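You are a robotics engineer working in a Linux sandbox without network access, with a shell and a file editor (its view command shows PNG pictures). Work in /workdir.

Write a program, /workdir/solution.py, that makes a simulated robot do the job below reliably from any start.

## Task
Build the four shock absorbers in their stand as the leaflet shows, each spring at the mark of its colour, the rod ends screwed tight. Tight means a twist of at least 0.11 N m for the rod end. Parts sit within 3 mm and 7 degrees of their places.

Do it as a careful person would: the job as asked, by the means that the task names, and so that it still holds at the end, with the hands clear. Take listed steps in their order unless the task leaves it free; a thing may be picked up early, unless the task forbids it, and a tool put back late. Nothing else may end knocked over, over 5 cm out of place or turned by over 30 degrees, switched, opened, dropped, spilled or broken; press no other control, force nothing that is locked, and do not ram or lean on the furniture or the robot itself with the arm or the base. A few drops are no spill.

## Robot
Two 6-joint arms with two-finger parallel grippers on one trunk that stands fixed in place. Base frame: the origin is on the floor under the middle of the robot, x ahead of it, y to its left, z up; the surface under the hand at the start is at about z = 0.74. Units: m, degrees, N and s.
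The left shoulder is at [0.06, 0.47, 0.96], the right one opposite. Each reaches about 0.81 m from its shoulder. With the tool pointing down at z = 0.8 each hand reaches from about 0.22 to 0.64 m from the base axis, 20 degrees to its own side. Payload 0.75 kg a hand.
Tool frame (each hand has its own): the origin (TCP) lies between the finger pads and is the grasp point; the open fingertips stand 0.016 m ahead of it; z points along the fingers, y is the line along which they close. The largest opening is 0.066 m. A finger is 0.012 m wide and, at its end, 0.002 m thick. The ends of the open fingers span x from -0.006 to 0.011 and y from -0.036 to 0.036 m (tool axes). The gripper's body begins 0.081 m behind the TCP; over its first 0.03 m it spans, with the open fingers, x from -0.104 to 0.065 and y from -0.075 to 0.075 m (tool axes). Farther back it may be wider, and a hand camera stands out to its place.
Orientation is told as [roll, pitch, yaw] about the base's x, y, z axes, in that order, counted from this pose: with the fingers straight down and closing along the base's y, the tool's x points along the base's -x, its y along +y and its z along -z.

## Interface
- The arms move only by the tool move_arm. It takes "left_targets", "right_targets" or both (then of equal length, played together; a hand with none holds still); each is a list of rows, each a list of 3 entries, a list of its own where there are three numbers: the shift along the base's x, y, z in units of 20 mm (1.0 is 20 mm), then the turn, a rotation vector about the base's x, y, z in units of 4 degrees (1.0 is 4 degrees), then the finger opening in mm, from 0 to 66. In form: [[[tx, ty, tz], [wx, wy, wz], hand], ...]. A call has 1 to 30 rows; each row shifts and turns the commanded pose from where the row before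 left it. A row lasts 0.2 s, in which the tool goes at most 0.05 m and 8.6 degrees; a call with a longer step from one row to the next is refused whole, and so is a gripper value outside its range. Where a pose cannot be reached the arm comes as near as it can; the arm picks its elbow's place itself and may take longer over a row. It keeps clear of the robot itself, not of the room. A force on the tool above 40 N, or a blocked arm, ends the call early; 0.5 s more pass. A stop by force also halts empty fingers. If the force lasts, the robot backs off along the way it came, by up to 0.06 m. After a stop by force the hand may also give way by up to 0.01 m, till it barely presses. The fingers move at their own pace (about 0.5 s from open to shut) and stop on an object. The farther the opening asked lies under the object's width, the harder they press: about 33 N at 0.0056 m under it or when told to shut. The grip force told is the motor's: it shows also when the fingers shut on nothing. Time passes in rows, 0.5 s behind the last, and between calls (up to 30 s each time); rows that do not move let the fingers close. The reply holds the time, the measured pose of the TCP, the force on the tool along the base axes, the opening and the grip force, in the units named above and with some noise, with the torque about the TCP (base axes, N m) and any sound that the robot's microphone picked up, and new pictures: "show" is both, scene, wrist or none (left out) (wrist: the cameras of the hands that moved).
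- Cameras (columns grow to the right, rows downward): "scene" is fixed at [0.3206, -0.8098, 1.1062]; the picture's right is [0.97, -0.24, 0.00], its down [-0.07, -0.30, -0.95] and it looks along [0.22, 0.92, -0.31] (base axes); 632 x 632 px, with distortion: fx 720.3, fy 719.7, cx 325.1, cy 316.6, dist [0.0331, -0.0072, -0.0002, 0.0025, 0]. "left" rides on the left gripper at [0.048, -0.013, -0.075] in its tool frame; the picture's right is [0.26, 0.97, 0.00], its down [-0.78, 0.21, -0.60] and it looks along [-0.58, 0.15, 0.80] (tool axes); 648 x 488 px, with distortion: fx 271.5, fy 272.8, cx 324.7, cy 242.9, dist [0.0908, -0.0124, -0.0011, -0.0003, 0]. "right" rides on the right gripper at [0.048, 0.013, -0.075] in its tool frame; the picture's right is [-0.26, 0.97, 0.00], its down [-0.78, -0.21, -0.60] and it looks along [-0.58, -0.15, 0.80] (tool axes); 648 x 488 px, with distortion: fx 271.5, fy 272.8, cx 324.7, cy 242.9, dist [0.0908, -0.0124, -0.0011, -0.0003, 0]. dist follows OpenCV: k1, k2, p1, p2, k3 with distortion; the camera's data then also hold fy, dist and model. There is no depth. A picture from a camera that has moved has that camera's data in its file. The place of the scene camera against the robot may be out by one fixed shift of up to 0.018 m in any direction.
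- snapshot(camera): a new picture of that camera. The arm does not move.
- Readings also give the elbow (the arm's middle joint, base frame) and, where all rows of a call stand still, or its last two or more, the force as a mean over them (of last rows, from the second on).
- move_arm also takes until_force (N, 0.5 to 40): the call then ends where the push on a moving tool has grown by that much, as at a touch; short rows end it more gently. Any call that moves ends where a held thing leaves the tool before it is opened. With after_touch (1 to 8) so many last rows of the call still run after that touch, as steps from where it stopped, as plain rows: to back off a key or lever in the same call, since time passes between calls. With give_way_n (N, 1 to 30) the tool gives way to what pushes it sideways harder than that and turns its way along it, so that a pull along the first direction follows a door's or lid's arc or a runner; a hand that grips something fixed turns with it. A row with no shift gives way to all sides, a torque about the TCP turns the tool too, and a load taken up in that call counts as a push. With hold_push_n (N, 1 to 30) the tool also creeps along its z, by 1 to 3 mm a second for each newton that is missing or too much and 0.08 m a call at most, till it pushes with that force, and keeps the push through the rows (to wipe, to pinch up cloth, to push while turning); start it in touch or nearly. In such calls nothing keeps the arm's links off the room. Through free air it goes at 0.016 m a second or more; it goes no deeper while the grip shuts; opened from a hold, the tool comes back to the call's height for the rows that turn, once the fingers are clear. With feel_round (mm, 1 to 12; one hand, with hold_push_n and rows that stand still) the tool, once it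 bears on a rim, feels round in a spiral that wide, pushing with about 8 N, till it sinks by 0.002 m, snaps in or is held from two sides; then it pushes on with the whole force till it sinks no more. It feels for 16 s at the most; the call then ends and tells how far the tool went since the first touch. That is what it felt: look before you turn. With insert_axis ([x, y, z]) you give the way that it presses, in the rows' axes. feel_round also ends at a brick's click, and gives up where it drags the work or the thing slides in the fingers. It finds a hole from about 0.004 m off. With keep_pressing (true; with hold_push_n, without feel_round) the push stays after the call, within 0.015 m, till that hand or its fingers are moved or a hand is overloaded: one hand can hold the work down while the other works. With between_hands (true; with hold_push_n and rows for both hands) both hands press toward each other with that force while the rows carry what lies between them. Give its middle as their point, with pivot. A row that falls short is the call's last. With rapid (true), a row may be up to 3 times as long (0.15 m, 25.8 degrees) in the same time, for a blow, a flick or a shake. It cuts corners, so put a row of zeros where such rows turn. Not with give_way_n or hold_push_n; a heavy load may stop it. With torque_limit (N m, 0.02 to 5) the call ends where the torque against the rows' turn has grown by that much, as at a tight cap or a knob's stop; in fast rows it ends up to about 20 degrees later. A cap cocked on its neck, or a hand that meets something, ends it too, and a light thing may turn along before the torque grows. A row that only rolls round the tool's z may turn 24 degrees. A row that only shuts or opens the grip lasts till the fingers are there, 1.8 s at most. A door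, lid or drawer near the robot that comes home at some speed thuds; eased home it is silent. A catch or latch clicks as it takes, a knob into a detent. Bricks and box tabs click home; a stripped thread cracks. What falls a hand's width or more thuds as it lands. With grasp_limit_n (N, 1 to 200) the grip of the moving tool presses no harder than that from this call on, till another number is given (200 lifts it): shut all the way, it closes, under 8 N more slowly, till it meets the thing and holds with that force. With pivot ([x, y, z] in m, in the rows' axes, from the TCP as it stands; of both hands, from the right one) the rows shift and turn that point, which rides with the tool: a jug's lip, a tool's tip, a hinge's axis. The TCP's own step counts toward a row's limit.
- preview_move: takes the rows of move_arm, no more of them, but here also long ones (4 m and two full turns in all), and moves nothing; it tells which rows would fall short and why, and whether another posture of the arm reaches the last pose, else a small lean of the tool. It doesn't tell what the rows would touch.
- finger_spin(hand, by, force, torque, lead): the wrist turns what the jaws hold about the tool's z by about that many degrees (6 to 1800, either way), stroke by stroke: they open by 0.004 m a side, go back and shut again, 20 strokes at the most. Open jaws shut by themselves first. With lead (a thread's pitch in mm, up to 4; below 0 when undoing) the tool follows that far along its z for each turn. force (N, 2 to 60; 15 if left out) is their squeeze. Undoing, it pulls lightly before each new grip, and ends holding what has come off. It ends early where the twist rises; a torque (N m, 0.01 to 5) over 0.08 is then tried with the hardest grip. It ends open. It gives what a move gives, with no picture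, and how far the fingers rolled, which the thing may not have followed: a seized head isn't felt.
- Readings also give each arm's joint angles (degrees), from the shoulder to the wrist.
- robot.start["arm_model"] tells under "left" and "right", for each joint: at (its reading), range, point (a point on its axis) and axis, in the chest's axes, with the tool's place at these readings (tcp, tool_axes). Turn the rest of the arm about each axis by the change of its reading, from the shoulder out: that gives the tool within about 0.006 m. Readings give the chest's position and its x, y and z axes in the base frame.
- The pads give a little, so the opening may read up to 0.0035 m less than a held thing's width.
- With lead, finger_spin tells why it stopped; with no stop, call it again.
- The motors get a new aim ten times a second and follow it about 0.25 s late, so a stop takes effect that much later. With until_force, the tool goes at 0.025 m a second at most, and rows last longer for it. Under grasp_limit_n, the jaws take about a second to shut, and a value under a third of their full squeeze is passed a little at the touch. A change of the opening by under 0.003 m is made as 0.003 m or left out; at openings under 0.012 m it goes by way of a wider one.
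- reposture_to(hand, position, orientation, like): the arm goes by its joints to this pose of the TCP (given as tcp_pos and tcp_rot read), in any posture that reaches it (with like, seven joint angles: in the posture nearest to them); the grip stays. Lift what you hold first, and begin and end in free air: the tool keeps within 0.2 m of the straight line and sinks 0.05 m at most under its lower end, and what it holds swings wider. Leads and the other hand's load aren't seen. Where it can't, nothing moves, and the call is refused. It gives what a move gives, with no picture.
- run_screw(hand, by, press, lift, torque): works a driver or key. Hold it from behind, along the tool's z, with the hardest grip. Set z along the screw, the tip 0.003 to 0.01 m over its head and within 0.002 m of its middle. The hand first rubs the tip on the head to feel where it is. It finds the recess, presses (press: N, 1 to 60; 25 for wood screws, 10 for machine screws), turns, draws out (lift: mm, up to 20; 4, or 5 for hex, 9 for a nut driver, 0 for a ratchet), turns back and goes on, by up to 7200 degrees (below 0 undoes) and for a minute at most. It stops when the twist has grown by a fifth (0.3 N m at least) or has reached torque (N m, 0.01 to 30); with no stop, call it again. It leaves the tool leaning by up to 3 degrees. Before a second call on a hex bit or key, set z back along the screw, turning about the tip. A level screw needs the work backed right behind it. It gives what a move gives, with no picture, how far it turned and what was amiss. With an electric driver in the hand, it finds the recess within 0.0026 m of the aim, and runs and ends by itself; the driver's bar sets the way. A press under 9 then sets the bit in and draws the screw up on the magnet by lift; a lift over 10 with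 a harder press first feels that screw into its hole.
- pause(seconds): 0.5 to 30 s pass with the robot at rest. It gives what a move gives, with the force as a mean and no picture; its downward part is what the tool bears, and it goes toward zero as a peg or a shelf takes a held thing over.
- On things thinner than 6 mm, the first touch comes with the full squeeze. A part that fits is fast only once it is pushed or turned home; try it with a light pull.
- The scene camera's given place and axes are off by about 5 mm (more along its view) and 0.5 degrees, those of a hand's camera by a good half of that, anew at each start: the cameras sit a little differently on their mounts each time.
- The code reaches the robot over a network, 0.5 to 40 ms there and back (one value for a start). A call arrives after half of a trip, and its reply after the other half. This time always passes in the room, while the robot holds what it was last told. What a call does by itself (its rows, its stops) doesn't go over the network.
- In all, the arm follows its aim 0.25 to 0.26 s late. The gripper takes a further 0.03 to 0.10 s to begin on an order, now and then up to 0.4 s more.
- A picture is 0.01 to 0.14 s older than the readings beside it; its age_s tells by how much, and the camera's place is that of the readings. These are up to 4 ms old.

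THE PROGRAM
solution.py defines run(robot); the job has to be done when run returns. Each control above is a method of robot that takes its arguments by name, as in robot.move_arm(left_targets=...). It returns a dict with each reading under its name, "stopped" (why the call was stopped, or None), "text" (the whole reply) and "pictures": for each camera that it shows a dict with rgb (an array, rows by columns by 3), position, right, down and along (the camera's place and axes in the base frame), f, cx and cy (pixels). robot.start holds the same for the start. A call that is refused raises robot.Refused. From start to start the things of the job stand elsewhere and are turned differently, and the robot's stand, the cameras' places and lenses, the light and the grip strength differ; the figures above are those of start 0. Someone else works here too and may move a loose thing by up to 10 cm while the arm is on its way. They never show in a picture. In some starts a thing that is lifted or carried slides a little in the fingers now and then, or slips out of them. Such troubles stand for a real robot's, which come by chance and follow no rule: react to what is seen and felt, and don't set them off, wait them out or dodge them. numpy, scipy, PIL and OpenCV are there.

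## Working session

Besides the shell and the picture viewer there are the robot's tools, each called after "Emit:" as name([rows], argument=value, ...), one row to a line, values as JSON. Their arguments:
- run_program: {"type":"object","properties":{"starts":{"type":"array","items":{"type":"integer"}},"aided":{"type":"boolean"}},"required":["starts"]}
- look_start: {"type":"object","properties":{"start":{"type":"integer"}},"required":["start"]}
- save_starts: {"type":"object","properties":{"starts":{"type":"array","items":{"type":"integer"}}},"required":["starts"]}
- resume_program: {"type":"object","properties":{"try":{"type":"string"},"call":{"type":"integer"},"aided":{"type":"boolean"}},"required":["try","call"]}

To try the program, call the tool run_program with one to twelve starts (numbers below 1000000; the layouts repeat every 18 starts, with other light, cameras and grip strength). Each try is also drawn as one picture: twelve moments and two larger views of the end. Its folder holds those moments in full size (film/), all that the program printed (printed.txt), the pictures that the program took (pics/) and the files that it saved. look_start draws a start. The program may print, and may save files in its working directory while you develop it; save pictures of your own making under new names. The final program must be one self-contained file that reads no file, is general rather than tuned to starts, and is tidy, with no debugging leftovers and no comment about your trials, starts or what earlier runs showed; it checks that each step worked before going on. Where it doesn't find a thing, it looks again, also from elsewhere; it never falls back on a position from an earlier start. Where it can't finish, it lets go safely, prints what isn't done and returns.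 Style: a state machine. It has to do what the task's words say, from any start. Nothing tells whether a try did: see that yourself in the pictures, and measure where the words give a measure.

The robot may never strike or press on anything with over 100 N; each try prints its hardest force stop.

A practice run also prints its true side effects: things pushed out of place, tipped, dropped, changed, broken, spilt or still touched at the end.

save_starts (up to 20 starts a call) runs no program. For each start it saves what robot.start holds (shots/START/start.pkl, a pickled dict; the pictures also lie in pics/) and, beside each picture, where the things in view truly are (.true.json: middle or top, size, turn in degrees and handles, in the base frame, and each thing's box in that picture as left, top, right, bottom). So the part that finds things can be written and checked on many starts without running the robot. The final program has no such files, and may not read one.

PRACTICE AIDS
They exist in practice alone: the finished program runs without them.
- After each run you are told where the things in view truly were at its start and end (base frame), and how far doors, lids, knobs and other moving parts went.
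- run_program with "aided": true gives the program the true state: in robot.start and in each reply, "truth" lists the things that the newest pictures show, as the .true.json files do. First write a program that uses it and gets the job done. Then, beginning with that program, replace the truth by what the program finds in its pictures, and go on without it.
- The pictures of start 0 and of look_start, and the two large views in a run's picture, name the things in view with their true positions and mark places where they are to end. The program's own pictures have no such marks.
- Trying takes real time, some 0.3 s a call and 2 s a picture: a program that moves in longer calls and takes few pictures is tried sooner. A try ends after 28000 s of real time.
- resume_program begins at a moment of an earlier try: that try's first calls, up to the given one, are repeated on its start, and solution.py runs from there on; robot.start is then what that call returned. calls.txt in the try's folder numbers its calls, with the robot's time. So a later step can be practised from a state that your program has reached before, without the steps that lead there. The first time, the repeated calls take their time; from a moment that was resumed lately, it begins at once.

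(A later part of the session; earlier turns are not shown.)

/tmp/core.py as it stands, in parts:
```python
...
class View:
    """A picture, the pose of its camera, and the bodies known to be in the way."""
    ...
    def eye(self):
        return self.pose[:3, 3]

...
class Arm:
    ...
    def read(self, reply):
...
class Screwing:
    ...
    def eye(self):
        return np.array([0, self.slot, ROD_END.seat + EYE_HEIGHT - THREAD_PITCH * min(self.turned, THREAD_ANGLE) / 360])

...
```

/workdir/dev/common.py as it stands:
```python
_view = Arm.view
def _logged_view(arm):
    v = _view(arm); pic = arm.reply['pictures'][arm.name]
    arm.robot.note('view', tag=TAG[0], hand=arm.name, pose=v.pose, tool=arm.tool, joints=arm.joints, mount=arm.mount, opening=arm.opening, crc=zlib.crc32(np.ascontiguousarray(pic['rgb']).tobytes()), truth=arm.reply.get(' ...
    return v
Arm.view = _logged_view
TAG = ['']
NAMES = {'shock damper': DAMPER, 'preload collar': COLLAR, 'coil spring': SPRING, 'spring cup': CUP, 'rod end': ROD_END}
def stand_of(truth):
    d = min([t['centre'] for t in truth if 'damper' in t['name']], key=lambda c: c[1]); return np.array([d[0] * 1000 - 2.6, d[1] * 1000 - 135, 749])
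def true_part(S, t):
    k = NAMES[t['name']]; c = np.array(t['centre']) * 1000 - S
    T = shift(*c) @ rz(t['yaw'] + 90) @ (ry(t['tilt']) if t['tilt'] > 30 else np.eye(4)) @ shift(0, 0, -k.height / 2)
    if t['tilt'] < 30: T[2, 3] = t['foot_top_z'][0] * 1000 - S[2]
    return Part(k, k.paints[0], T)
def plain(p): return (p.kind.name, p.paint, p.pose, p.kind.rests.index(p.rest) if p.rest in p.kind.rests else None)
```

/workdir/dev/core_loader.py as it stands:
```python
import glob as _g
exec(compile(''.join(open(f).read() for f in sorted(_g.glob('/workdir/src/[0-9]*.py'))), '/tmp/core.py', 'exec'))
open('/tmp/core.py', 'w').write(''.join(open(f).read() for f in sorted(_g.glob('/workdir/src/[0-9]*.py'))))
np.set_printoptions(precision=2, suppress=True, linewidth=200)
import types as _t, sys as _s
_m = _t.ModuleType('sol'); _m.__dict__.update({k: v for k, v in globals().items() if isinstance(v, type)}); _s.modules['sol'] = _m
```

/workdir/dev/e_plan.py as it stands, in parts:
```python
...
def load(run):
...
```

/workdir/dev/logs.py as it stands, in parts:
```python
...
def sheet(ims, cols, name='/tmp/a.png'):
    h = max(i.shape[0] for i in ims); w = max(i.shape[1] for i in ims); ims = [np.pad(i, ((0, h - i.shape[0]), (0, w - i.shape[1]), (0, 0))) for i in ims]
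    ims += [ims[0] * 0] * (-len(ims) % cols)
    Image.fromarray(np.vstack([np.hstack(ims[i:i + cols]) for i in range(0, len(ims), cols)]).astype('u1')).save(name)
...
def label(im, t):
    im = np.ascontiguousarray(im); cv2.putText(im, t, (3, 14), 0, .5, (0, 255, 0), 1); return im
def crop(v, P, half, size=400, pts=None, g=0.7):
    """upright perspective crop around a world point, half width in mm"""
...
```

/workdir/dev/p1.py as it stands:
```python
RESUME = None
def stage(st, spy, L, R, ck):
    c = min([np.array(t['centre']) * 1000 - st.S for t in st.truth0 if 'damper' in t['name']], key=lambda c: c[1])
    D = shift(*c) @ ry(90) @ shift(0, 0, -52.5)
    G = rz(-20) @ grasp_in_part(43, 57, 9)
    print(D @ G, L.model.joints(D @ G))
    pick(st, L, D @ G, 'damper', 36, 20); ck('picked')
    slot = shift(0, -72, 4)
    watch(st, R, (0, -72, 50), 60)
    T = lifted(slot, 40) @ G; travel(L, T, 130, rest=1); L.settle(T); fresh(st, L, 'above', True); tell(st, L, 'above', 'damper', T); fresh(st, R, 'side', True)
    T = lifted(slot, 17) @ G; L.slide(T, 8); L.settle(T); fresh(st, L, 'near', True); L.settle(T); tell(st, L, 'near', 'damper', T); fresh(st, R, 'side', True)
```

Emit:
run_program(starts=[722,723,725,727,730,731,734,724,728,733,736,720])

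```text
start 722: the program ran to its end; ended at 1964 s after 1166 calls; force stops 0; side effects: none; picture: runs/043_start722/film.png
truly, at the start (base frame, m): shock damper middle [0.439, 0.146, 0.766], turned -90.0 degrees; preload collar middle [0.308, 0.012, 0.753], turned 11.0 degrees; coil spring middle [0.515, -0.042, 0.778], turned -107.0 degrees; spring cup middle [0.327, -0.094, 0.756], turned 4.0 degrees; shock damper middle [0.439, 0.194, 0.766], turned -90.0 degrees; preload collar middle [0.327, 0.116, 0.753], turned 14.0 degrees; coil spring middle [0.523, -0.102, 0.778], turned 124.0 degrees; spring cup middle [0.33, -0.135, 0.756], turned 120.0 degrees; shock damper middle [0.439, 0.242, 0.766], turned -90.0 degrees; preload collar middle [0.358, 0.246, 0.753], turned -42.0 degrees; coil spring middle [0.462, -0.21, 0.778], turned -129.0 degrees; spring cup middle [0.384, -0.225, 0.756], turned 57.0 degrees; shock damper middle [0.439, 0.29, 0.766], turned -90.0 degrees; preload collar middle [0.291, 0.271, 0.753], turned 79.0 degrees; coil spring middle [0.455, -0.314, 0.769], turned 5.0 degrees; spring cup middle [0.562, -0.314, 0.747], turned -42.0 degrees
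truly, at the end (base frame, m): shock damper middle [0.434, -0.013, 0.811], turned -94.0 degrees; preload collar middle [0.434, -0.013, 0.785], turned 110.0 degrees; coil spring middle [0.437, 0.083, 0.819], turned 144.0 degrees; spring cup middle [0.436, 0.035, 0.849], turned 55.0 degrees; shock damper middle [0.432, -0.061, 0.811], turned -96.0 degrees; preload collar middle [0.433, -0.061, 0.785], turned -52.0 degrees; coil spring middle [0.435, 0.036, 0.819], turned 46.0 degrees; spring cup middle [0.437, 0.083, 0.849], turned 76.0 degrees; shock damper middle [0.436, 0.035, 0.811], turned -96.0 degrees; preload collar middle [0.435, 0.036, 0.785], turned -103.0 degrees; coil spring middle [0.433, -0.061, 0.819], turned -15.0 degrees; spring cup middle [0.432, -0.061, 0.849], turned -165.0 degrees; shock damper middle [0.437, 0.083, 0.811], turned -93.0 degrees; preload collar middle [0.437, 0.083, 0.785], turned -136.0 degrees; coil spring middle [0.434, -0.013, 0.819], turned -60.0 degrees; spring cup middle [0.434, -0.013, 0.849], turned -100.0 degrees
Shock absorber 1: built, and tight after 6.2 turns with 0.20 N m at the wrist.
Shock absorber 2: built, and tight after 6.4 turns with 0.22 N m at the wrist.
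Shock absorber 3: built, and tight after 6.4 turns with 0.23 N m at the wrist.
Shock absorber 4: built, and tight after 6.3 turns with 0.21 N m at the wrist.

start 723: the program ran to its end; ended at 1990 s after 1152 calls; force stops 0; side effects: none; picture: runs/043_start723/film.png
truly, at the start (base frame, m): shock damper middle [0.439, 0.196, 0.766], turned -90.0 degrees; preload collar middle [0.528, -0.004, 0.753], turned -128.0 degrees; coil spring middle [0.459, -0.085, 0.778], turned 167.0 degrees; spring cup middle [0.324, 0.079, 0.756], turned 20.0 degrees; shock damper middle [0.439, 0.244, 0.766], turned -90.0 degrees; preload collar middle [0.292, 0.249, 0.753], turned -177.0 degrees; coil spring middle [0.525, -0.107, 0.778], turned -5.0 degrees; spring cup middle [0.367, 0.145, 0.756], turned -72.0 degrees; shock damper middle [0.439, 0.292, 0.766], turned -90.0 degrees; preload collar middle [0.322, 0.292, 0.753], turned -90.0 degrees; coil spring middle [0.502, -0.189, 0.778], turned 119.0 degrees; spring cup middle [0.422, -0.17, 0.756], turned -90.0 degrees; shock damper middle [0.439, 0.34, 0.766], turned -90.0 degrees; preload collar middle [0.292, 0.337, 0.753], turned 15.0 degrees; coil spring middle [0.456, -0.285, 0.769], turned -74.0 degrees; spring cup middle [0.371, -0.277, 0.747], turned -133.0 degrees
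truly, at the end (base frame, m): shock damper middle [0.437, 0.037, 0.811], turned -94.0 degrees; preload collar middle [0.437, 0.037, 0.785], turned 61.0 degrees; coil spring middle [0.437, 0.133, 0.819], turned -15.0 degrees; spring cup middle [0.437, 0.085, 0.849], turned -43.0 degrees; shock damper middle [0.437, -0.011, 0.811], turned -94.0 degrees; preload collar middle [0.437, 0.133, 0.785], turned -24.0 degrees; coil spring middle [0.437, 0.086, 0.819], turned 13.0 degrees; spring cup middle [0.438, 0.133, 0.849], turned -79.0 degrees; shock damper middle [0.437, 0.085, 0.811], turned -94.0 degrees; preload collar middle [0.437, 0.085, 0.785], turned 34.0 degrees; coil spring middle [0.436, -0.011, 0.819], turned 126.0 degrees; spring cup middle [0.437, -0.011, 0.849], turned -168.0 degrees; shock damper middle [0.438, 0.133, 0.811], turned -94.0 degrees; preload collar middle [0.437, -0.011, 0.785], turned 92.0 degrees; coil spring middle [0.437, 0.038, 0.819], turned -49.0 degrees; spring cup middle [0.437, 0.038, 0.849], turned -149.0 degrees
Shock absorber 1: built, and tight after 6.3 turns with 0.21 N m at the wrist.
Shock absorber 2: built, and tight after 6.3 turns with 0.20 N m at the wrist.
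Shock absorber 3: built, and tight after 6.3 turns with 0.20 N m at the wrist.
Shock absorber 4: built, and tight after 6.3 turns with 0.20 N m at the wrist.

start 725: the program ran to its end; ended at 2093 s after 1226 calls; force stops 0; side effects: none; picture: runs/043_start725/film.png
truly, at the start (base frame, m): shock damper middle [0.489, 0.146, 0.766], turned -90.0 degrees; preload collar middle [0.347, 0.011, 0.753], turned 39.0 degrees; coil spring middle [0.555, -0.007, 0.778], turned 174.0 degrees; spring cup middle [0.369, 0.075, 0.756], turned 42.0 degrees; shock damper middle [0.489, 0.194, 0.766], turned -90.0 degrees; preload collar middle [0.372, 0.194, 0.753], turned -90.0 degrees; coil spring middle [0.521, -0.145, 0.778], turned 30.0 degrees; spring cup middle [0.355, -0.053, 0.756], turned -42.0 degrees; shock damper middle [0.489, 0.242, 0.766], turned -90.0 degrees; preload collar middle [0.368, 0.281, 0.753], turned -87.0 degrees; coil spring middle [0.552, -0.22, 0.778], turned -90.0 degrees; spring cup middle [0.427, -0.246, 0.756], turned 126.0 degrees; shock damper middle [0.489, 0.29, 0.766], turned -90.0 degrees; preload collar middle [0.576, 0.257, 0.753], turned -65.0 degrees; coil spring middle [0.552, -0.268, 0.778], turned -90.0 degrees; spring cup middle [0.543, -0.355, 0.747], turned 20.0 degrees
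truly, at the end (base frame, m): shock damper middle [0.488, 0.083, 0.811], turned -95.0 degrees; preload collar middle [0.484, -0.061, 0.785], turned -29.0 degrees; coil spring middle [0.487, 0.035, 0.819], turned -29.0 degrees; spring cup middle [0.484, -0.061, 0.849], turned -2.0 degrees; shock damper middle [0.485, -0.061, 0.811], turned -95.0 degrees; preload collar middle [0.485, -0.013, 0.785], turned -160.0 degrees; coil spring middle [0.488, 0.083, 0.819], turned -50.0 degrees; spring cup middle [0.487, 0.035, 0.849], turned -16.0 degrees; shock damper middle [0.486, -0.013, 0.811], turned -95.0 degrees; preload collar middle [0.486, 0.035, 0.785], turned -11.0 degrees; coil spring middle [0.485, -0.013, 0.819], turned -14.0 degrees; spring cup middle [0.488, 0.083, 0.849], turned 8.0 degrees; shock damper middle [0.487, 0.035, 0.811], turned -94.0 degrees; preload collar middle [0.488, 0.082, 0.785], turned -166.0 degrees; coil spring middle [0.484, -0.061, 0.819], turned -150.0 degrees; spring cup middle [0.486, -0.013, 0.849], turned -30.0 degrees
Shock absorber 1: built, and tight after 6.3 turns with 0.20 N m at the wrist.
Shock absorber 2: built, and tight after 6.4 turns with 0.21 N m at the wrist.
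Shock absorber 3: built, and tight after 6.4 turns with 0.22 N m at the wrist.
Shock absorber 4: built, and tight after 6.3 turns with 0.20 N m at the wrist.

start 727: the program ran to its end; ended at 2012 s after 1174 calls; force stops 0; side effects: none; picture: runs/043_start727/film.png
truly, at the start (base frame, m): shock damper middle [0.439, 0.196, 0.766], turned -90.0 degrees; preload collar middle [0.326, 0.078, 0.753], turned 66.0 degrees; coil spring middle [0.527, -0.012, 0.778], turned 58.0 degrees; spring cup middle [0.34, 0.183, 0.756], turned 74.0 degrees; shock damper middle [0.439, 0.244, 0.766], turned -90.0 degrees; preload collar middle [0.526, 0.084, 0.753], turned 119.0 degrees; coil spring middle [0.462, -0.116, 0.778], turned -94.0 degrees; spring cup middle [0.351, -0.031, 0.756], turned -100.0 degrees; shock damper middle [0.439, 0.292, 0.766], turned -90.0 degrees; preload collar middle [0.299, 0.34, 0.753], turned -78.0 degrees; coil spring middle [0.539, -0.166, 0.778], turned -62.0 degrees; spring cup middle [0.459, -0.183, 0.756], turned 147.0 degrees; shock damper middle [0.439, 0.34, 0.766], turned -90.0 degrees; preload collar middle [0.339, 0.338, 0.753], turned 3.0 degrees; coil spring middle [0.562, -0.258, 0.769], turned 8.0 degrees; spring cup middle [0.372, -0.253, 0.75], turned -152.0 degrees
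truly, at the end (base frame, m): shock damper middle [0.437, 0.037, 0.811], turned -94.0 degrees; preload collar middle [0.437, -0.011, 0.785], turned 41.0 degrees; coil spring middle [0.438, 0.133, 0.819], turned -94.0 degrees; spring cup middle [0.438, 0.038, 0.849], turned -106.0 degrees; shock damper middle [0.437, -0.011, 0.811], turned -94.0 degrees; preload collar middle [0.438, 0.133, 0.785], turned 43.0 degrees; coil spring middle [0.437, 0.085, 0.819], turned -33.0 degrees; spring cup middle [0.438, 0.133, 0.849], turned -27.0 degrees; shock damper middle [0.438, 0.085, 0.811], turned -92.0 degrees; preload collar middle [0.438, 0.085, 0.785], turned 28.0 degrees; coil spring middle [0.438, 0.038, 0.819], turned -118.0 degrees; spring cup middle [0.438, -0.011, 0.849], turned 124.0 degrees; shock damper middle [0.438, 0.133, 0.811], turned -91.0 degrees; preload collar middle [0.438, 0.037, 0.785], turned 178.0 degrees; coil spring middle [0.437, -0.011, 0.819], turned -21.0 degrees; spring cup middle [0.437, 0.085, 0.849], turned 19.0 degrees
Shock absorber 1: built, and tight after 6.3 turns with 0.20 N m at the wrist.
Shock absorber 2: built, and tight after 6.3 turns with 0.20 N m at the wrist.
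Shock absorber 3: built, and tight after 6.3 turns with 0.21 N m at the wrist.
Shock absorber 4: built, and tight after 6.3 turns with 0.20 N m at the wrist.

start 730: the program ran to its end; ended at 2000 s after 1172 calls; force stops 0; side effects: none; picture: runs/043_start730/film.png
truly, at the start (base frame, m): shock damper middle [0.439, 0.146, 0.766], turned -90.0 degrees; preload collar middle [0.329, -0.039, 0.753], turned -104.0 degrees; coil spring middle [0.54, -0.13, 0.778], turned -36.0 degrees; spring cup middle [0.312, -0.139, 0.756], turned 98.0 degrees; shock damper middle [0.439, 0.194, 0.766], turned -90.0 degrees; preload collar middle [0.364, 0.071, 0.753], turned 34.0 degrees; coil spring middle [0.496, -0.146, 0.778], turned -177.0 degrees; spring cup middle [0.307, 0.028, 0.756], turned 158.0 degrees; shock damper middle [0.439, 0.242, 0.766], turned -90.0 degrees; preload collar middle [0.322, 0.242, 0.753], turned -90.0 degrees; coil spring middle [0.46, -0.244, 0.778], turned -83.0 degrees; spring cup middle [0.309, -0.235, 0.756], turned -22.0 degrees; shock damper middle [0.439, 0.29, 0.766], turned -90.0 degrees; preload collar middle [0.343, 0.284, 0.753], turned -74.0 degrees; coil spring middle [0.562, -0.261, 0.778], turned 79.0 degrees; spring cup middle [0.424, -0.312, 0.747], turned 82.0 degrees
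truly, at the end (base frame, m): shock damper middle [0.437, -0.013, 0.811], turned -94.0 degrees; preload collar middle [0.436, -0.061, 0.785], turned -126.0 degrees; coil spring middle [0.437, 0.083, 0.819], turned -92.0 degrees; spring cup middle [0.437, 0.083, 0.849], turned 79.0 degrees; shock damper middle [0.436, -0.061, 0.811], turned -94.0 degrees; preload collar middle [0.437, 0.083, 0.785], turned -88.0 degrees; coil spring middle [0.437, 0.036, 0.819], turned -159.0 degrees; spring cup middle [0.436, -0.061, 0.849], turned -145.0 degrees; shock damper middle [0.437, 0.035, 0.811], turned -93.0 degrees; preload collar middle [0.437, 0.036, 0.785], turned -148.0 degrees; coil spring middle [0.436, -0.061, 0.819], turned -70.0 degrees; spring cup middle [0.437, 0.036, 0.849], turned 122.0 degrees; shock damper middle [0.438, 0.083, 0.811], turned -94.0 degrees; preload collar middle [0.436, -0.013, 0.785], turned 30.0 degrees; coil spring middle [0.436, -0.013, 0.819], turned 70.0 degrees; spring cup middle [0.436, -0.012, 0.849], turned 39.0 degrees
Shock absorber 1: built, and tight after 6.3 turns with 0.21 N m at the wrist.
Shock absorber 2: built, and tight after 6.3 turns with 0.20 N m at the wrist.
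Shock absorber 3: built, and tight after 6.3 turns with 0.21 N m at the wrist.
Shock absorber 4: built, and tight after 6.3 turns with 0.20 N m at the wrist.

start 731: the program ran to its end; ended at 2011 s after 1157 calls; force stops 0; side effects: none; picture: runs/043_start731/film.png
truly, at the start (base frame, m): shock damper middle [0.439, 0.146, 0.766], turned -90.0 degrees; preload collar middle [0.302, 0.063, 0.753], turned 141.0 degrees; coil spring middle [0.523, -0.15, 0.778], turned 162.0 degrees; spring cup middle [0.536, 0.029, 0.756], turned -35.0 degrees; shock damper middle [0.439, 0.194, 0.766], turned -90.0 degrees; preload collar middle [0.353, -0.023, 0.753], turned 54.0 degrees; coil spring middle [0.453, -0.171, 0.778], turned -136.0 degrees; spring cup middle [0.392, -0.172, 0.756], turned -120.0 degrees; shock damper middle [0.439, 0.242, 0.766], turned -90.0 degrees; preload collar middle [0.322, 0.242, 0.753], turned -90.0 degrees; coil spring middle [0.502, -0.22, 0.778], turned -90.0 degrees; spring cup middle [0.547, -0.221, 0.756], turned -94.0 degrees; shock damper middle [0.439, 0.29, 0.766], turned -90.0 degrees; preload collar middle [0.295, 0.286, 0.753], turned 19.0 degrees; coil spring middle [0.415, -0.362, 0.769], turned -37.0 degrees; spring cup middle [0.328, -0.313, 0.747], turned 27.0 degrees
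truly, at the end (base frame, m): shock damper middle [0.437, 0.084, 0.811], turned -93.0 degrees; preload collar middle [0.437, -0.061, 0.785], turned 70.0 degrees; coil spring middle [0.437, 0.084, 0.819], turned 54.0 degrees; spring cup middle [0.437, 0.035, 0.849], turned -81.0 degrees; shock damper middle [0.437, -0.06, 0.811], turned -94.0 degrees; preload collar middle [0.437, 0.083, 0.785], turned -31.0 degrees; coil spring middle [0.437, 0.036, 0.819], turned -138.0 degrees; spring cup middle [0.437, -0.061, 0.849], turned 128.0 degrees; shock damper middle [0.437, -0.012, 0.811], turned -94.0 degrees; preload collar middle [0.437, 0.035, 0.785], turned -164.0 degrees; coil spring middle [0.437, -0.012, 0.819], turned -156.0 degrees; spring cup middle [0.437, 0.084, 0.849], turned -156.0 degrees; shock damper middle [0.437, 0.035, 0.811], turned -94.0 degrees; preload collar middle [0.437, -0.013, 0.785], turned 110.0 degrees; coil spring middle [0.437, -0.061, 0.819], turned 28.0 degrees; spring cup middle [0.437, -0.012, 0.849], turned 19.0 degrees
Shock absorber 1: built, and tight after 6.2 turns with 0.20 N m at the wrist.
Shock absorber 2: built, and tight after 6.3 turns with 0.20 N m at the wrist.
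Shock absorber 3: built, and tight after 6.3 turns with 0.20 N m at the wrist.
Shock absorber 4: built, and tight after 6.4 turns with 0.22 N m at the wrist.

start 734: the program ran to its end; ended at 2142 s after 1238 calls; force stops 0; side effects: none; picture: runs/043_start734/film.png
truly, at the start (base frame, m): shock damper middle [0.489, 0.146, 0.766], turned -90.0 degrees; preload collar middle [0.578, -0.003, 0.753], turned 4.0 degrees; coil spring middle [0.574, -0.056, 0.778], turned 22.0 degrees; spring cup middle [0.402, 0.061, 0.756], turned 31.0 degrees; shock damper middle [0.489, 0.194, 0.766], turned -90.0 degrees; preload collar middle [0.359, 0.123, 0.753], turned 149.0 degrees; coil spring middle [0.531, -0.121, 0.778], turned 17.0 degrees; spring cup middle [0.577, -0.137, 0.756], turned -130.0 degrees; shock damper middle [0.489, 0.242, 0.766], turned -90.0 degrees; preload collar middle [0.392, 0.24, 0.753], turned -23.0 degrees; coil spring middle [0.571, -0.239, 0.778], turned -72.0 degrees; spring cup middle [0.343, -0.215, 0.756], turned 85.0 degrees; shock damper middle [0.489, 0.29, 0.766], turned -90.0 degrees; preload collar middle [0.372, 0.29, 0.753], turned -90.0 degrees; coil spring middle [0.621, -0.269, 0.778], turned -135.0 degrees; spring cup middle [0.425, -0.258, 0.756], turned -23.0 degrees
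truly, at the end (base frame, m): shock damper middle [0.488, 0.083, 0.811], turned -96.0 degrees; preload collar middle [0.488, 0.083, 0.785], turned -46.0 degrees; coil spring middle [0.488, 0.083, 0.819], turned -55.0 degrees; spring cup middle [0.482, -0.061, 0.849], turned -47.0 degrees; shock damper middle [0.482, -0.061, 0.811], turned -95.0 degrees; preload collar middle [0.482, -0.061, 0.785], turned -173.0 degrees; coil spring middle [0.486, 0.035, 0.819], turned -48.0 degrees; spring cup middle [0.488, 0.083, 0.849], turned -140.0 degrees; shock damper middle [0.486, 0.035, 0.811], turned -96.0 degrees; preload collar middle [0.486, 0.035, 0.785], turned -27.0 degrees; coil spring middle [0.484, -0.013, 0.819], turned -75.0 degrees; spring cup middle [0.484, -0.013, 0.849], turned 38.0 degrees; shock damper middle [0.484, -0.013, 0.811], turned -95.0 degrees; preload collar middle [0.484, -0.014, 0.785], turned -13.0 degrees; coil spring middle [0.482, -0.061, 0.819], turned 157.0 degrees; spring cup middle [0.486, 0.035, 0.849], turned -171.0 degrees
Shock absorber 1: built, and tight after 6.3 turns with 0.20 N m at the wrist.
Shock absorber 2: built, and tight after 6.4 turns with 0.20 N m at the wrist.
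Shock absorber 3: built, and tight after 6.4 turns with 0.21 N m at the wrist.
Shock absorber 4: built, and tight after 6.3 turns with 0.20 N m at the wrist.

start 724: the program ran to its end; ended at 2068 s after 1215 calls; force stops 0; side effects: none; picture: runs/043_start724/film.png
truly, at the start (base frame, m): shock damper middle [0.489, 0.146, 0.766], turned -90.0 degrees; preload collar middle [0.352, -0.105, 0.753], turned 174.0 degrees; coil spring middle [0.575, -0.104, 0.778], turned -73.0 degrees; spring cup middle [0.406, -0.087, 0.756], turned -71.0 degrees; shock damper middle [0.489, 0.194, 0.766], turned -90.0 degrees; preload collar middle [0.365, 0.091, 0.753], turned -39.0 degrees; coil spring middle [0.552, -0.172, 0.778], turned -90.0 degrees; spring cup middle [0.579, 0.102, 0.756], turned -54.0 degrees; shock damper middle [0.489, 0.242, 0.766], turned -90.0 degrees; preload collar middle [0.372, 0.242, 0.753], turned -90.0 degrees; coil spring middle [0.606, -0.242, 0.778], turned -135.0 degrees; spring cup middle [0.472, -0.22, 0.756], turned -90.0 degrees; shock damper middle [0.489, 0.29, 0.766], turned -90.0 degrees; preload collar middle [0.372, 0.29, 0.753], turned -90.0 degrees; coil spring middle [0.516, -0.277, 0.778], turned -149.0 degrees; spring cup middle [0.437, -0.284, 0.756], turned -47.0 degrees
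truly, at the end (base frame, m): shock damper middle [0.488, 0.083, 0.811], turned -94.0 degrees; preload collar middle [0.488, -0.013, 0.785], turned -123.0 degrees; coil spring middle [0.488, 0.083, 0.819], turned -131.0 degrees; spring cup middle [0.488, 0.035, 0.849], turned -165.0 degrees; shock damper middle [0.488, -0.013, 0.811], turned -94.0 degrees; preload collar middle [0.488, -0.061, 0.785], turned -60.0 degrees; coil spring middle [0.488, 0.035, 0.819], turned -147.0 degrees; spring cup middle [0.488, 0.083, 0.849], turned 16.0 degrees; shock damper middle [0.487, -0.061, 0.811], turned -93.0 degrees; preload collar middle [0.488, 0.083, 0.785], turned -163.0 degrees; coil spring middle [0.488, -0.012, 0.819], turned 165.0 degrees; spring cup middle [0.488, -0.012, 0.849], turned -145.0 degrees; shock damper middle [0.488, 0.035, 0.811], turned -94.0 degrees; preload collar middle [0.487, 0.035, 0.785], turned 8.0 degrees; coil spring middle [0.488, -0.061, 0.819], turned 167.0 degrees; spring cup middle [0.488, -0.061, 0.849], turned -53.0 degrees
Shock absorber 1: built, and tight after 6.4 turns with 0.21 N m at the wrist.
Shock absorber 2: built, and tight after 6.3 turns with 0.20 N m at the wrist.
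Shock absorber 3: built, and tight after 6.4 turns with 0.22 N m at the wrist.
Shock absorber 4: built, and tight after 6.4 turns with 0.23 N m at the wrist.

start 728: the program ran to its end; ended at 2158 s after 1308 calls; force stops 0; side effects: none; picture: runs/043_start728/film.png
truly, at the start (base frame, m): shock damper middle [0.489, 0.146, 0.766], turned -90.0 degrees; preload collar middle [0.566, 0.002, 0.753], turned -111.0 degrees; coil spring middle [0.51, -0.124, 0.778], turned -9.0 degrees; spring cup middle [0.37, 0.043, 0.756], turned -24.0 degrees; shock damper middle [0.489, 0.194, 0.766], turned -90.0 degrees; preload collar middle [0.362, 0.088, 0.753], turned 91.0 degrees; coil spring middle [0.583, -0.18, 0.778], turned -38.0 degrees; spring cup middle [0.565, -0.075, 0.756], turned 25.0 degrees; shock damper middle [0.489, 0.242, 0.766], turned -90.0 degrees; preload collar middle [0.372, 0.242, 0.753], turned -90.0 degrees; coil spring middle [0.583, -0.226, 0.778], turned -153.0 degrees; spring cup middle [0.444, -0.219, 0.756], turned 57.0 degrees; shock damper middle [0.489, 0.29, 0.766], turned -90.0 degrees; preload collar middle [0.372, 0.29, 0.753], turned -90.0 degrees; coil spring middle [0.523, -0.249, 0.778], turned -127.0 degrees; spring cup middle [0.524, -0.359, 0.747], turned -104.0 degrees
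truly, at the end (base frame, m): shock damper middle [0.49, 0.085, 0.811], turned -96.0 degrees; preload collar middle [0.488, 0.037, 0.785], turned -88.0 degrees; coil spring middle [0.49, 0.085, 0.819], turned -76.0 degrees; spring cup middle [0.488, 0.037, 0.849], turned -58.0 degrees; shock damper middle [0.484, -0.059, 0.811], turned -96.0 degrees; preload collar middle [0.484, -0.059, 0.785], turned 7.0 degrees; coil spring middle [0.488, 0.037, 0.819], turned -91.0 degrees; spring cup middle [0.489, 0.085, 0.849], turned 10.0 degrees; shock damper middle [0.486, -0.011, 0.811], turned -96.0 degrees; preload collar middle [0.49, 0.084, 0.785], turned -165.0 degrees; coil spring middle [0.486, -0.011, 0.819], turned 116.0 degrees; spring cup middle [0.485, -0.011, 0.849], turned -79.0 degrees; shock damper middle [0.488, 0.037, 0.811], turned -94.0 degrees; preload collar middle [0.486, -0.011, 0.785], turned -21.0 degrees; coil spring middle [0.484, -0.059, 0.819], turned -152.0 degrees; spring cup middle [0.484, -0.059, 0.849], turned -146.0 degrees
Shock absorber 1: built, and tight after 6.3 turns with 0.21 N m at the wrist.
Shock absorber 2: built, and tight after 6.5 turns with 0.22 N m at the wrist.
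Shock absorber 3: built, and tight after 6.5 turns with 0.18 N m at the wrist.
Shock absorber 4: built, and tight after 6.4 turns with 0.22 N m at the wrist.

start 733: the program ran to its end; ended at 2066 s after 1231 calls; force stops 0; side effects: none; picture: runs/043_start733/film.png
truly, at the start (base frame, m): shock damper middle [0.439, 0.146, 0.766], turned -90.0 degrees; preload collar middle [0.525, -0.012, 0.753], turned 28.0 degrees; coil spring middle [0.502, -0.124, 0.778], turned -90.0 degrees; spring cup middle [0.526, -0.065, 0.756], turned 95.0 degrees; shock damper middle [0.439, 0.194, 0.766], turned -90.0 degrees; preload collar middle [0.307, 0.105, 0.753], turned 47.0 degrees; coil spring middle [0.536, -0.174, 0.778], turned -128.0 degrees; spring cup middle [0.52, 0.054, 0.756], turned 31.0 degrees; shock damper middle [0.439, 0.242, 0.766], turned -90.0 degrees; preload collar middle [0.308, 0.242, 0.753], turned -14.0 degrees; coil spring middle [0.611, -0.231, 0.751], turned -85.0 degrees; spring cup middle [0.377, -0.209, 0.756], turned 41.0 degrees; shock damper middle [0.439, 0.29, 0.766], turned -90.0 degrees; preload collar middle [0.339, 0.288, 0.753], turned 0.0 degrees; coil spring middle [0.525, -0.322, 0.769], turned 21.0 degrees; spring cup middle [0.445, -0.313, 0.747], turned -36.0 degrees
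truly, at the end (base frame, m): shock damper middle [0.438, 0.035, 0.811], turned -95.0 degrees; preload collar middle [0.439, 0.083, 0.785], turned -103.0 degrees; coil spring middle [0.438, 0.035, 0.819], turned 167.0 degrees; spring cup middle [0.438, 0.035, 0.849], turned -8.0 degrees; shock damper middle [0.437, -0.061, 0.811], turned -94.0 degrees; preload collar middle [0.437, -0.061, 0.785], turned 26.0 degrees; coil spring middle [0.439, 0.084, 0.819], turned -154.0 degrees; spring cup middle [0.439, 0.084, 0.849], turned 124.0 degrees; shock damper middle [0.438, -0.013, 0.811], turned -94.0 degrees; preload collar middle [0.438, 0.035, 0.785], turned -104.0 degrees; coil spring middle [0.437, -0.013, 0.819], turned 62.0 degrees; spring cup middle [0.437, -0.061, 0.849], turned -123.0 degrees; shock damper middle [0.439, 0.083, 0.811], turned -95.0 degrees; preload collar middle [0.438, -0.013, 0.785], turned 92.0 degrees; coil spring middle [0.437, -0.061, 0.819], turned 80.0 degrees; spring cup middle [0.438, -0.013, 0.849], turned -77.0 degrees
Shock absorber 1: built, and tight after 6.3 turns with 0.20 N m at the wrist.
Shock absorber 2: built, and tight after 6.4 turns with 0.22 N m at the wrist.
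Shock absorber 3: built, and tight after 6.4 turns with 0.20 N m at the wrist.
Shock absorber 4: built, and tight after 6.4 turns with 0.21 N m at the wrist.

start 736: the program ran to its end; ended at 2114 s after 1221 calls; force stops 0; side effects: none; picture: runs/043_start736/film.png
truly, at the start (base frame, m): shock damper middle [0.489, 0.196, 0.766], turned -90.0 degrees; preload collar middle [0.575, 0.183, 0.753], turned -110.0 degrees; coil spring middle [0.552, -0.074, 0.778], turned -90.0 degrees; spring cup middle [0.399, -0.028, 0.756], turned 47.0 degrees; shock damper middle [0.489, 0.244, 0.766], turned -90.0 degrees; preload collar middle [0.403, 0.136, 0.753], turned 27.0 degrees; coil spring middle [0.542, -0.14, 0.778], turned 90.0 degrees; spring cup middle [0.415, 0.092, 0.756], turned -69.0 degrees; shock damper middle [0.489, 0.292, 0.766], turned -90.0 degrees; preload collar middle [0.372, 0.292, 0.753], turned -90.0 degrees; coil spring middle [0.552, -0.192, 0.778], turned -73.0 degrees; spring cup middle [0.472, -0.17, 0.756], turned -90.0 degrees; shock damper middle [0.489, 0.34, 0.766], turned -90.0 degrees; preload collar middle [0.372, 0.34, 0.753], turned -90.0 degrees; coil spring middle [0.51, -0.32, 0.769], turned -138.0 degrees; spring cup middle [0.431, -0.358, 0.747], turned 45.0 degrees
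truly, at the end (base frame, m): shock damper middle [0.488, 0.134, 0.811], turned -94.0 degrees; preload collar middle [0.487, -0.01, 0.785], turned -38.0 degrees; coil spring middle [0.488, 0.134, 0.819], turned -76.0 degrees; spring cup middle [0.488, 0.086, 0.849], turned 73.0 degrees; shock damper middle [0.488, 0.086, 0.811], turned -94.0 degrees; preload collar middle [0.488, 0.134, 0.785], turned -18.0 degrees; coil spring middle [0.488, 0.086, 0.819], turned 37.0 degrees; spring cup middle [0.487, -0.01, 0.849], turned -83.0 degrees; shock damper middle [0.487, -0.01, 0.811], turned -94.0 degrees; preload collar middle [0.488, 0.086, 0.785], turned -118.0 degrees; coil spring middle [0.487, 0.038, 0.819], turned -137.0 degrees; spring cup middle [0.487, 0.038, 0.849], turned -145.0 degrees; shock damper middle [0.487, 0.037, 0.811], turned -94.0 degrees; preload collar middle [0.487, 0.038, 0.785], turned 4.0 degrees; coil spring middle [0.487, -0.01, 0.819], turned 176.0 degrees; spring cup middle [0.488, 0.133, 0.849], turned 6.0 degrees
Shock absorber 1: built, and tight after 6.4 turns with 0.21 N m at the wrist.
Shock absorber 2: built, and tight after 6.4 turns with 0.24 N m at the wrist.
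Shock absorber 3: built, and tight after 6.3 turns with 0.22 N m at the wrist.
Shock absorber 4: built, and tight after 6.3 turns with 0.20 N m at the wrist.

start 720: the program ran to its end; ended at 2012 s after 1174 calls; force stops 0; side effects: none; picture: runs/043_start720/film.png
truly, at the start (base frame, m): shock damper middle [0.489, 0.146, 0.766], turned -90.0 degrees; preload collar middle [0.389, 0.193, 0.753], turned -85.0 degrees; coil spring middle [0.572, -0.075, 0.778], turned -75.0 degrees; spring cup middle [0.386, 0.033, 0.756], turned 118.0 degrees; shock damper middle [0.489, 0.194, 0.766], turned -90.0 degrees; preload collar middle [0.561, 0.03, 0.753], turned 138.0 degrees; coil spring middle [0.552, -0.172, 0.778], turned -90.0 degrees; spring cup middle [0.354, -0.019, 0.756], turned -120.0 degrees; shock damper middle [0.489, 0.242, 0.766], turned -90.0 degrees; preload collar middle [0.393, 0.247, 0.753], turned 37.0 degrees; coil spring middle [0.552, -0.22, 0.778], turned -90.0 degrees; spring cup middle [0.622, -0.211, 0.756], turned -2.0 degrees; shock damper middle [0.489, 0.29, 0.766], turned -90.0 degrees; preload collar middle [0.372, 0.29, 0.753], turned -90.0 degrees; coil spring middle [0.525, -0.285, 0.778], turned 163.0 degrees; spring cup middle [0.478, -0.342, 0.747], turned -9.0 degrees
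truly, at the end (base frame, m): shock damper middle [0.488, 0.083, 0.811], turned -95.0 degrees; preload collar middle [0.487, 0.035, 0.785], turned -86.0 degrees; coil spring middle [0.488, 0.084, 0.819], turned -145.0 degrees; spring cup middle [0.487, 0.035, 0.849], turned 108.0 degrees; shock damper middle [0.485, -0.061, 0.811], turned -94.0 degrees; preload collar middle [0.485, -0.061, 0.785], turned 77.0 degrees; coil spring middle [0.487, 0.035, 0.819], turned -101.0 degrees; spring cup middle [0.487, -0.013, 0.849], turned -123.0 degrees; shock damper middle [0.486, -0.013, 0.811], turned -95.0 degrees; preload collar middle [0.489, 0.083, 0.785], turned -38.0 degrees; coil spring middle [0.486, -0.013, 0.819], turned -166.0 degrees; spring cup middle [0.488, 0.083, 0.849], turned 12.0 degrees; shock damper middle [0.487, 0.035, 0.811], turned -95.0 degrees; preload collar middle [0.487, -0.013, 0.785], turned -14.0 degrees; coil spring middle [0.485, -0.061, 0.819], turned 137.0 degrees; spring cup middle [0.485, -0.061, 0.849], turned -72.0 degrees
Shock absorber 1: built, and tight after 6.3 turns with 0.21 N m at the wrist.
Shock absorber 2: built, and tight after 6.5 turns with 0.22 N m at the wrist.
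Shock absorber 3: built, and tight after 6.4 turns with 0.20 N m at the wrist.
Shock absorber 4: built, and tight after 6.4 turns with 0.24 N m at the wrist.
```

```bash
cd /workdir; ls runs/043_start722 runs/043_start722/film; head -c 1500 runs/043_start722/calls.txt; echo; for d in runs/043_start*; do echo "$d $(grep -c -i -E 'thud|crack|left the tool|stopped|refused' $d/calls.txt) repost $(grep -c reposture $d/calls.txt)"; done; cat /tmp/p1.py; python - <<'E'
from PIL import Image
import glob
for f in sorted(glob.glob('/workdir/runs/043_start722/film/*'))+['/workdir/runs/043_start722/film.png']:
    try: print(f, Image.open(f).size)
    except Exception as e: print(f,e)
E
```

```text
runs/043_start722:
calls.txt
film
film.png
pics
printed.txt
solution.py

runs/043_start722/film:
00_0s.png
01_58s.png
02_126s.png
03_204s.png
04_321s.png
05_453s.png
06_696s.png
07_903s.png
08_1122s.png
09_1381s.png
10_1613s.png
11_1964s.png
1 1.3 s reposture_to
2 3.5 s reposture_to
3 7.2 s move_arm
4 10.1 s move_arm
5 15.2 s move_arm
6 17.7 s move_arm
7 22.7 s move_arm
8 26.7 s move_arm
9 30.9 s move_arm
10 33.9 s move_arm
11 39.0 s move_arm
12 41.5 s move_arm
13 46.5 s move_arm
14 50.0 s move_arm
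15 52.7 s move_arm
16 55.5 s move_arm
17 58.4 s move_arm
18 60.5 s move_arm
19 63.2 s move_arm
20 65.1 s move_arm
21 67.8 s move_arm
22 70.5 s move_arm
23 73.1 s move_arm
24 78.5 s move_arm
25 81.3 s move_arm
26 83.7 s move_arm
27 86.5 s move_arm
28 88.4 s move_arm
29 91.1 s move_arm
30 95.9 s move_arm
31 126.0 s move_arm
32 127.5 s move_arm
33 128.2 s reposture_to
34 129.9 s move_arm
35 132.0 s move_arm
36 132.8 s move_arm
37 133.9 s move_arm
38 136.0 s move_arm
39 142.4 s move_arm
40 144.1 s move_arm
41 144.8 s reposture_to
42 146.6 s move_arm
43 148.3 s move_arm
44 149.6 s move_arm
45 150.7 s move_arm
46 151.8 s move_arm
47 153.0 s move_arm
48 154.1 s move_arm
49 155.2 s move_arm
50 156.3 s move_arm
51 157.0 s move_arm
52 157.9 s move_arm
53 159.9 s move_arm
54 165.7 s move_arm
55 167.2 s move_arm
56 168.0 s reposture_to
57 169.7 s move_arm
58 171.8 s move_arm
59 172.5 s move_arm
60 173.7 s move_arm
61 175.8 s move_arm
62 182.3 s move_arm
63 184.1 s move_arm
64 184.8 s reposture_to
65 186.5 s move_arm
66 187.8 s move_arm
67 188.9 s move_arm
68 190.1 s move_arm
69 191.2 s move_arm
70 192.9 s move_arm
71 194.9 s move_arm
72 195.7 s reposture_to
73 197.4 s move_arm
74 199.1 s move_arm
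75 200.4 s move_arm
76 201.5 s mov
runs/043_start720 0 repost 127
runs/043_start722 0 repost 131
runs/043_start723 0 repost 121
runs/043_start724 0 repost 137
runs/043_start725 0 repost 133
runs/043_start727 0 repost 128
runs/043_start728 0 repost 149
runs/043_start730 0 repost 130
runs/043_start731 0 repost 125
runs/043_start733 0 repost 136
runs/043_start734 0 repost 130
runs/043_start736 0 repost 135
exec(open('/workdir/dev/logs.py').read())
run='/workdir/runs/041_start554'
S=np.array([486.4,11,749.])
P=S+(-90,-228,5)
ims=[]
for f in sorted(glob.glob(run+'/pics/*_right.json')+glob.glob(run+'/pics/*_left.json')):
    d=json.load(open(f)); d['rgb']=np.array(Image.open(f[:-4]+'png').convert('RGB'))
    T=np.eye(4); T[:3,:3]=np.array([d['right'],d['down'],d['along']]).T; T[:3,3]=np.array(d['position'])*1000
    v=View(d,T)
    if length(v.eye-P)<175 and v.shows(P[None])[0]:
        print(os.path.basename(f),(v.eye-S).round(),end='; ')
        ims.append(label(crop(v,P,45,310),os.path.basename(f)[:-5]))
sheet(ims[-16:],4)
/workdir/runs/043_start722/film/00_0s.png (640, 400)
/workdir/runs/043_start722/film/01_58s.png (640, 400)
/workdir/runs/043_start722/film/02_126s.png (640, 400)
/workdir/runs/043_start722/film/03_204s.png (640, 400)
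/workdir/runs/043_start722/film/04_321s.png (640, 400)
/workdir/runs/043_start722/film/05_453s.png (640, 400)
/workdir/runs/043_start722/film/06_696s.png (640, 400)
/workdir/runs/043_start722/film/07_903s.png (640, 400)
/workdir/runs/043_start722/film/08_1122s.png (640, 400)
/workdir/runs/043_start722/film/09_1381s.png (640, 400)
/workdir/runs/043_start722/film/10_1613s.png (640, 400)
/workdir/runs/043_start722/film/11_1964s.png (640, 400)
/workdir/runs/043_start722/film.png (1280, 1000)
```

View /workdir/runs/043_start728/film.png

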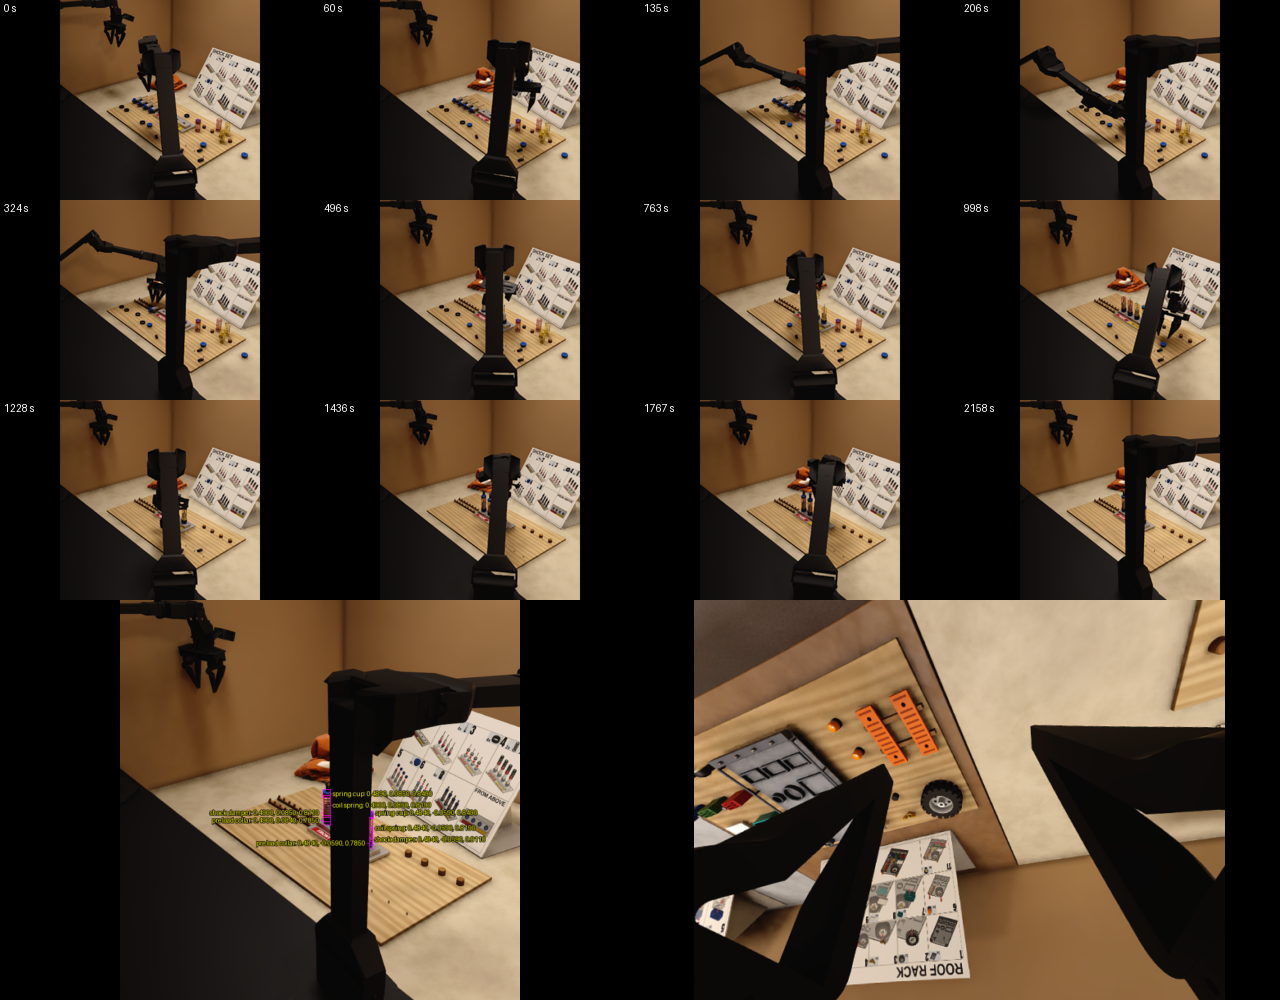

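```bash
cd /workdir; cat > /tmp/p2.py <<'E'
exec(open('/workdir/dev/logs.py').read())
import sys
S={720:(486,11),722:(435,11),723:(437,61),724:(488,11),725:(486,11),727:(437,61),728:(487,13),730:(437,11),731:(437,11),733:(438,11),734:(485,11),736:(488,61)}
ims=[]
for s in map(int,sys.argv[1:]):
    run=f'/workdir/runs/043_start{s}'
    P=np.array([*S[s],749+75.])
    fs=sorted(glob.glob(run+'/pics/*_right.json')+glob.glob(run+'/pics/*_left.json'),key=lambda f:int(os.path.basename(f).split('_')[0]))
    f=fs[-1]
    d=json.load(open(f)); d['rgb']=np.array(Image.open(f[:-4]+'png').convert('RGB'))
    T=np.eye(4); T[:3,:3]=np.array([d['right'],d['down'],d['along']]).T; T[:3,3]=np.array(d['position'])*1000
    v=View(d,T)
    print(s,len(fs),os.path.basename(f))
    ims.append(label(crop(v,P,115,500),f'{s} '+os.path.basename(f)[:-5]))
sheet(ims,3)
E
export OMP_NUM_THREADS=1; python /tmp/p2.py 720 722 723 724 725 727 && cp /tmp/a.png /tmp/end1.png; python /tmp/p2.py 728 730 731 733 734 736 && cp /tmp/a.png /tmp/end2.png
```

```text
720 110 1237_left.json
722 108 1227_left.json
723 112 1213_left.json
724 106 1277_left.json
725 113 1289_left.json
727 111 1237_left.json
728 117 1371_left.json
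730 112 1234_left.json
731 126 1216_left.json
733 123 1294_left.json
734 119 1303_left.json
736 110 1284_left.json
```

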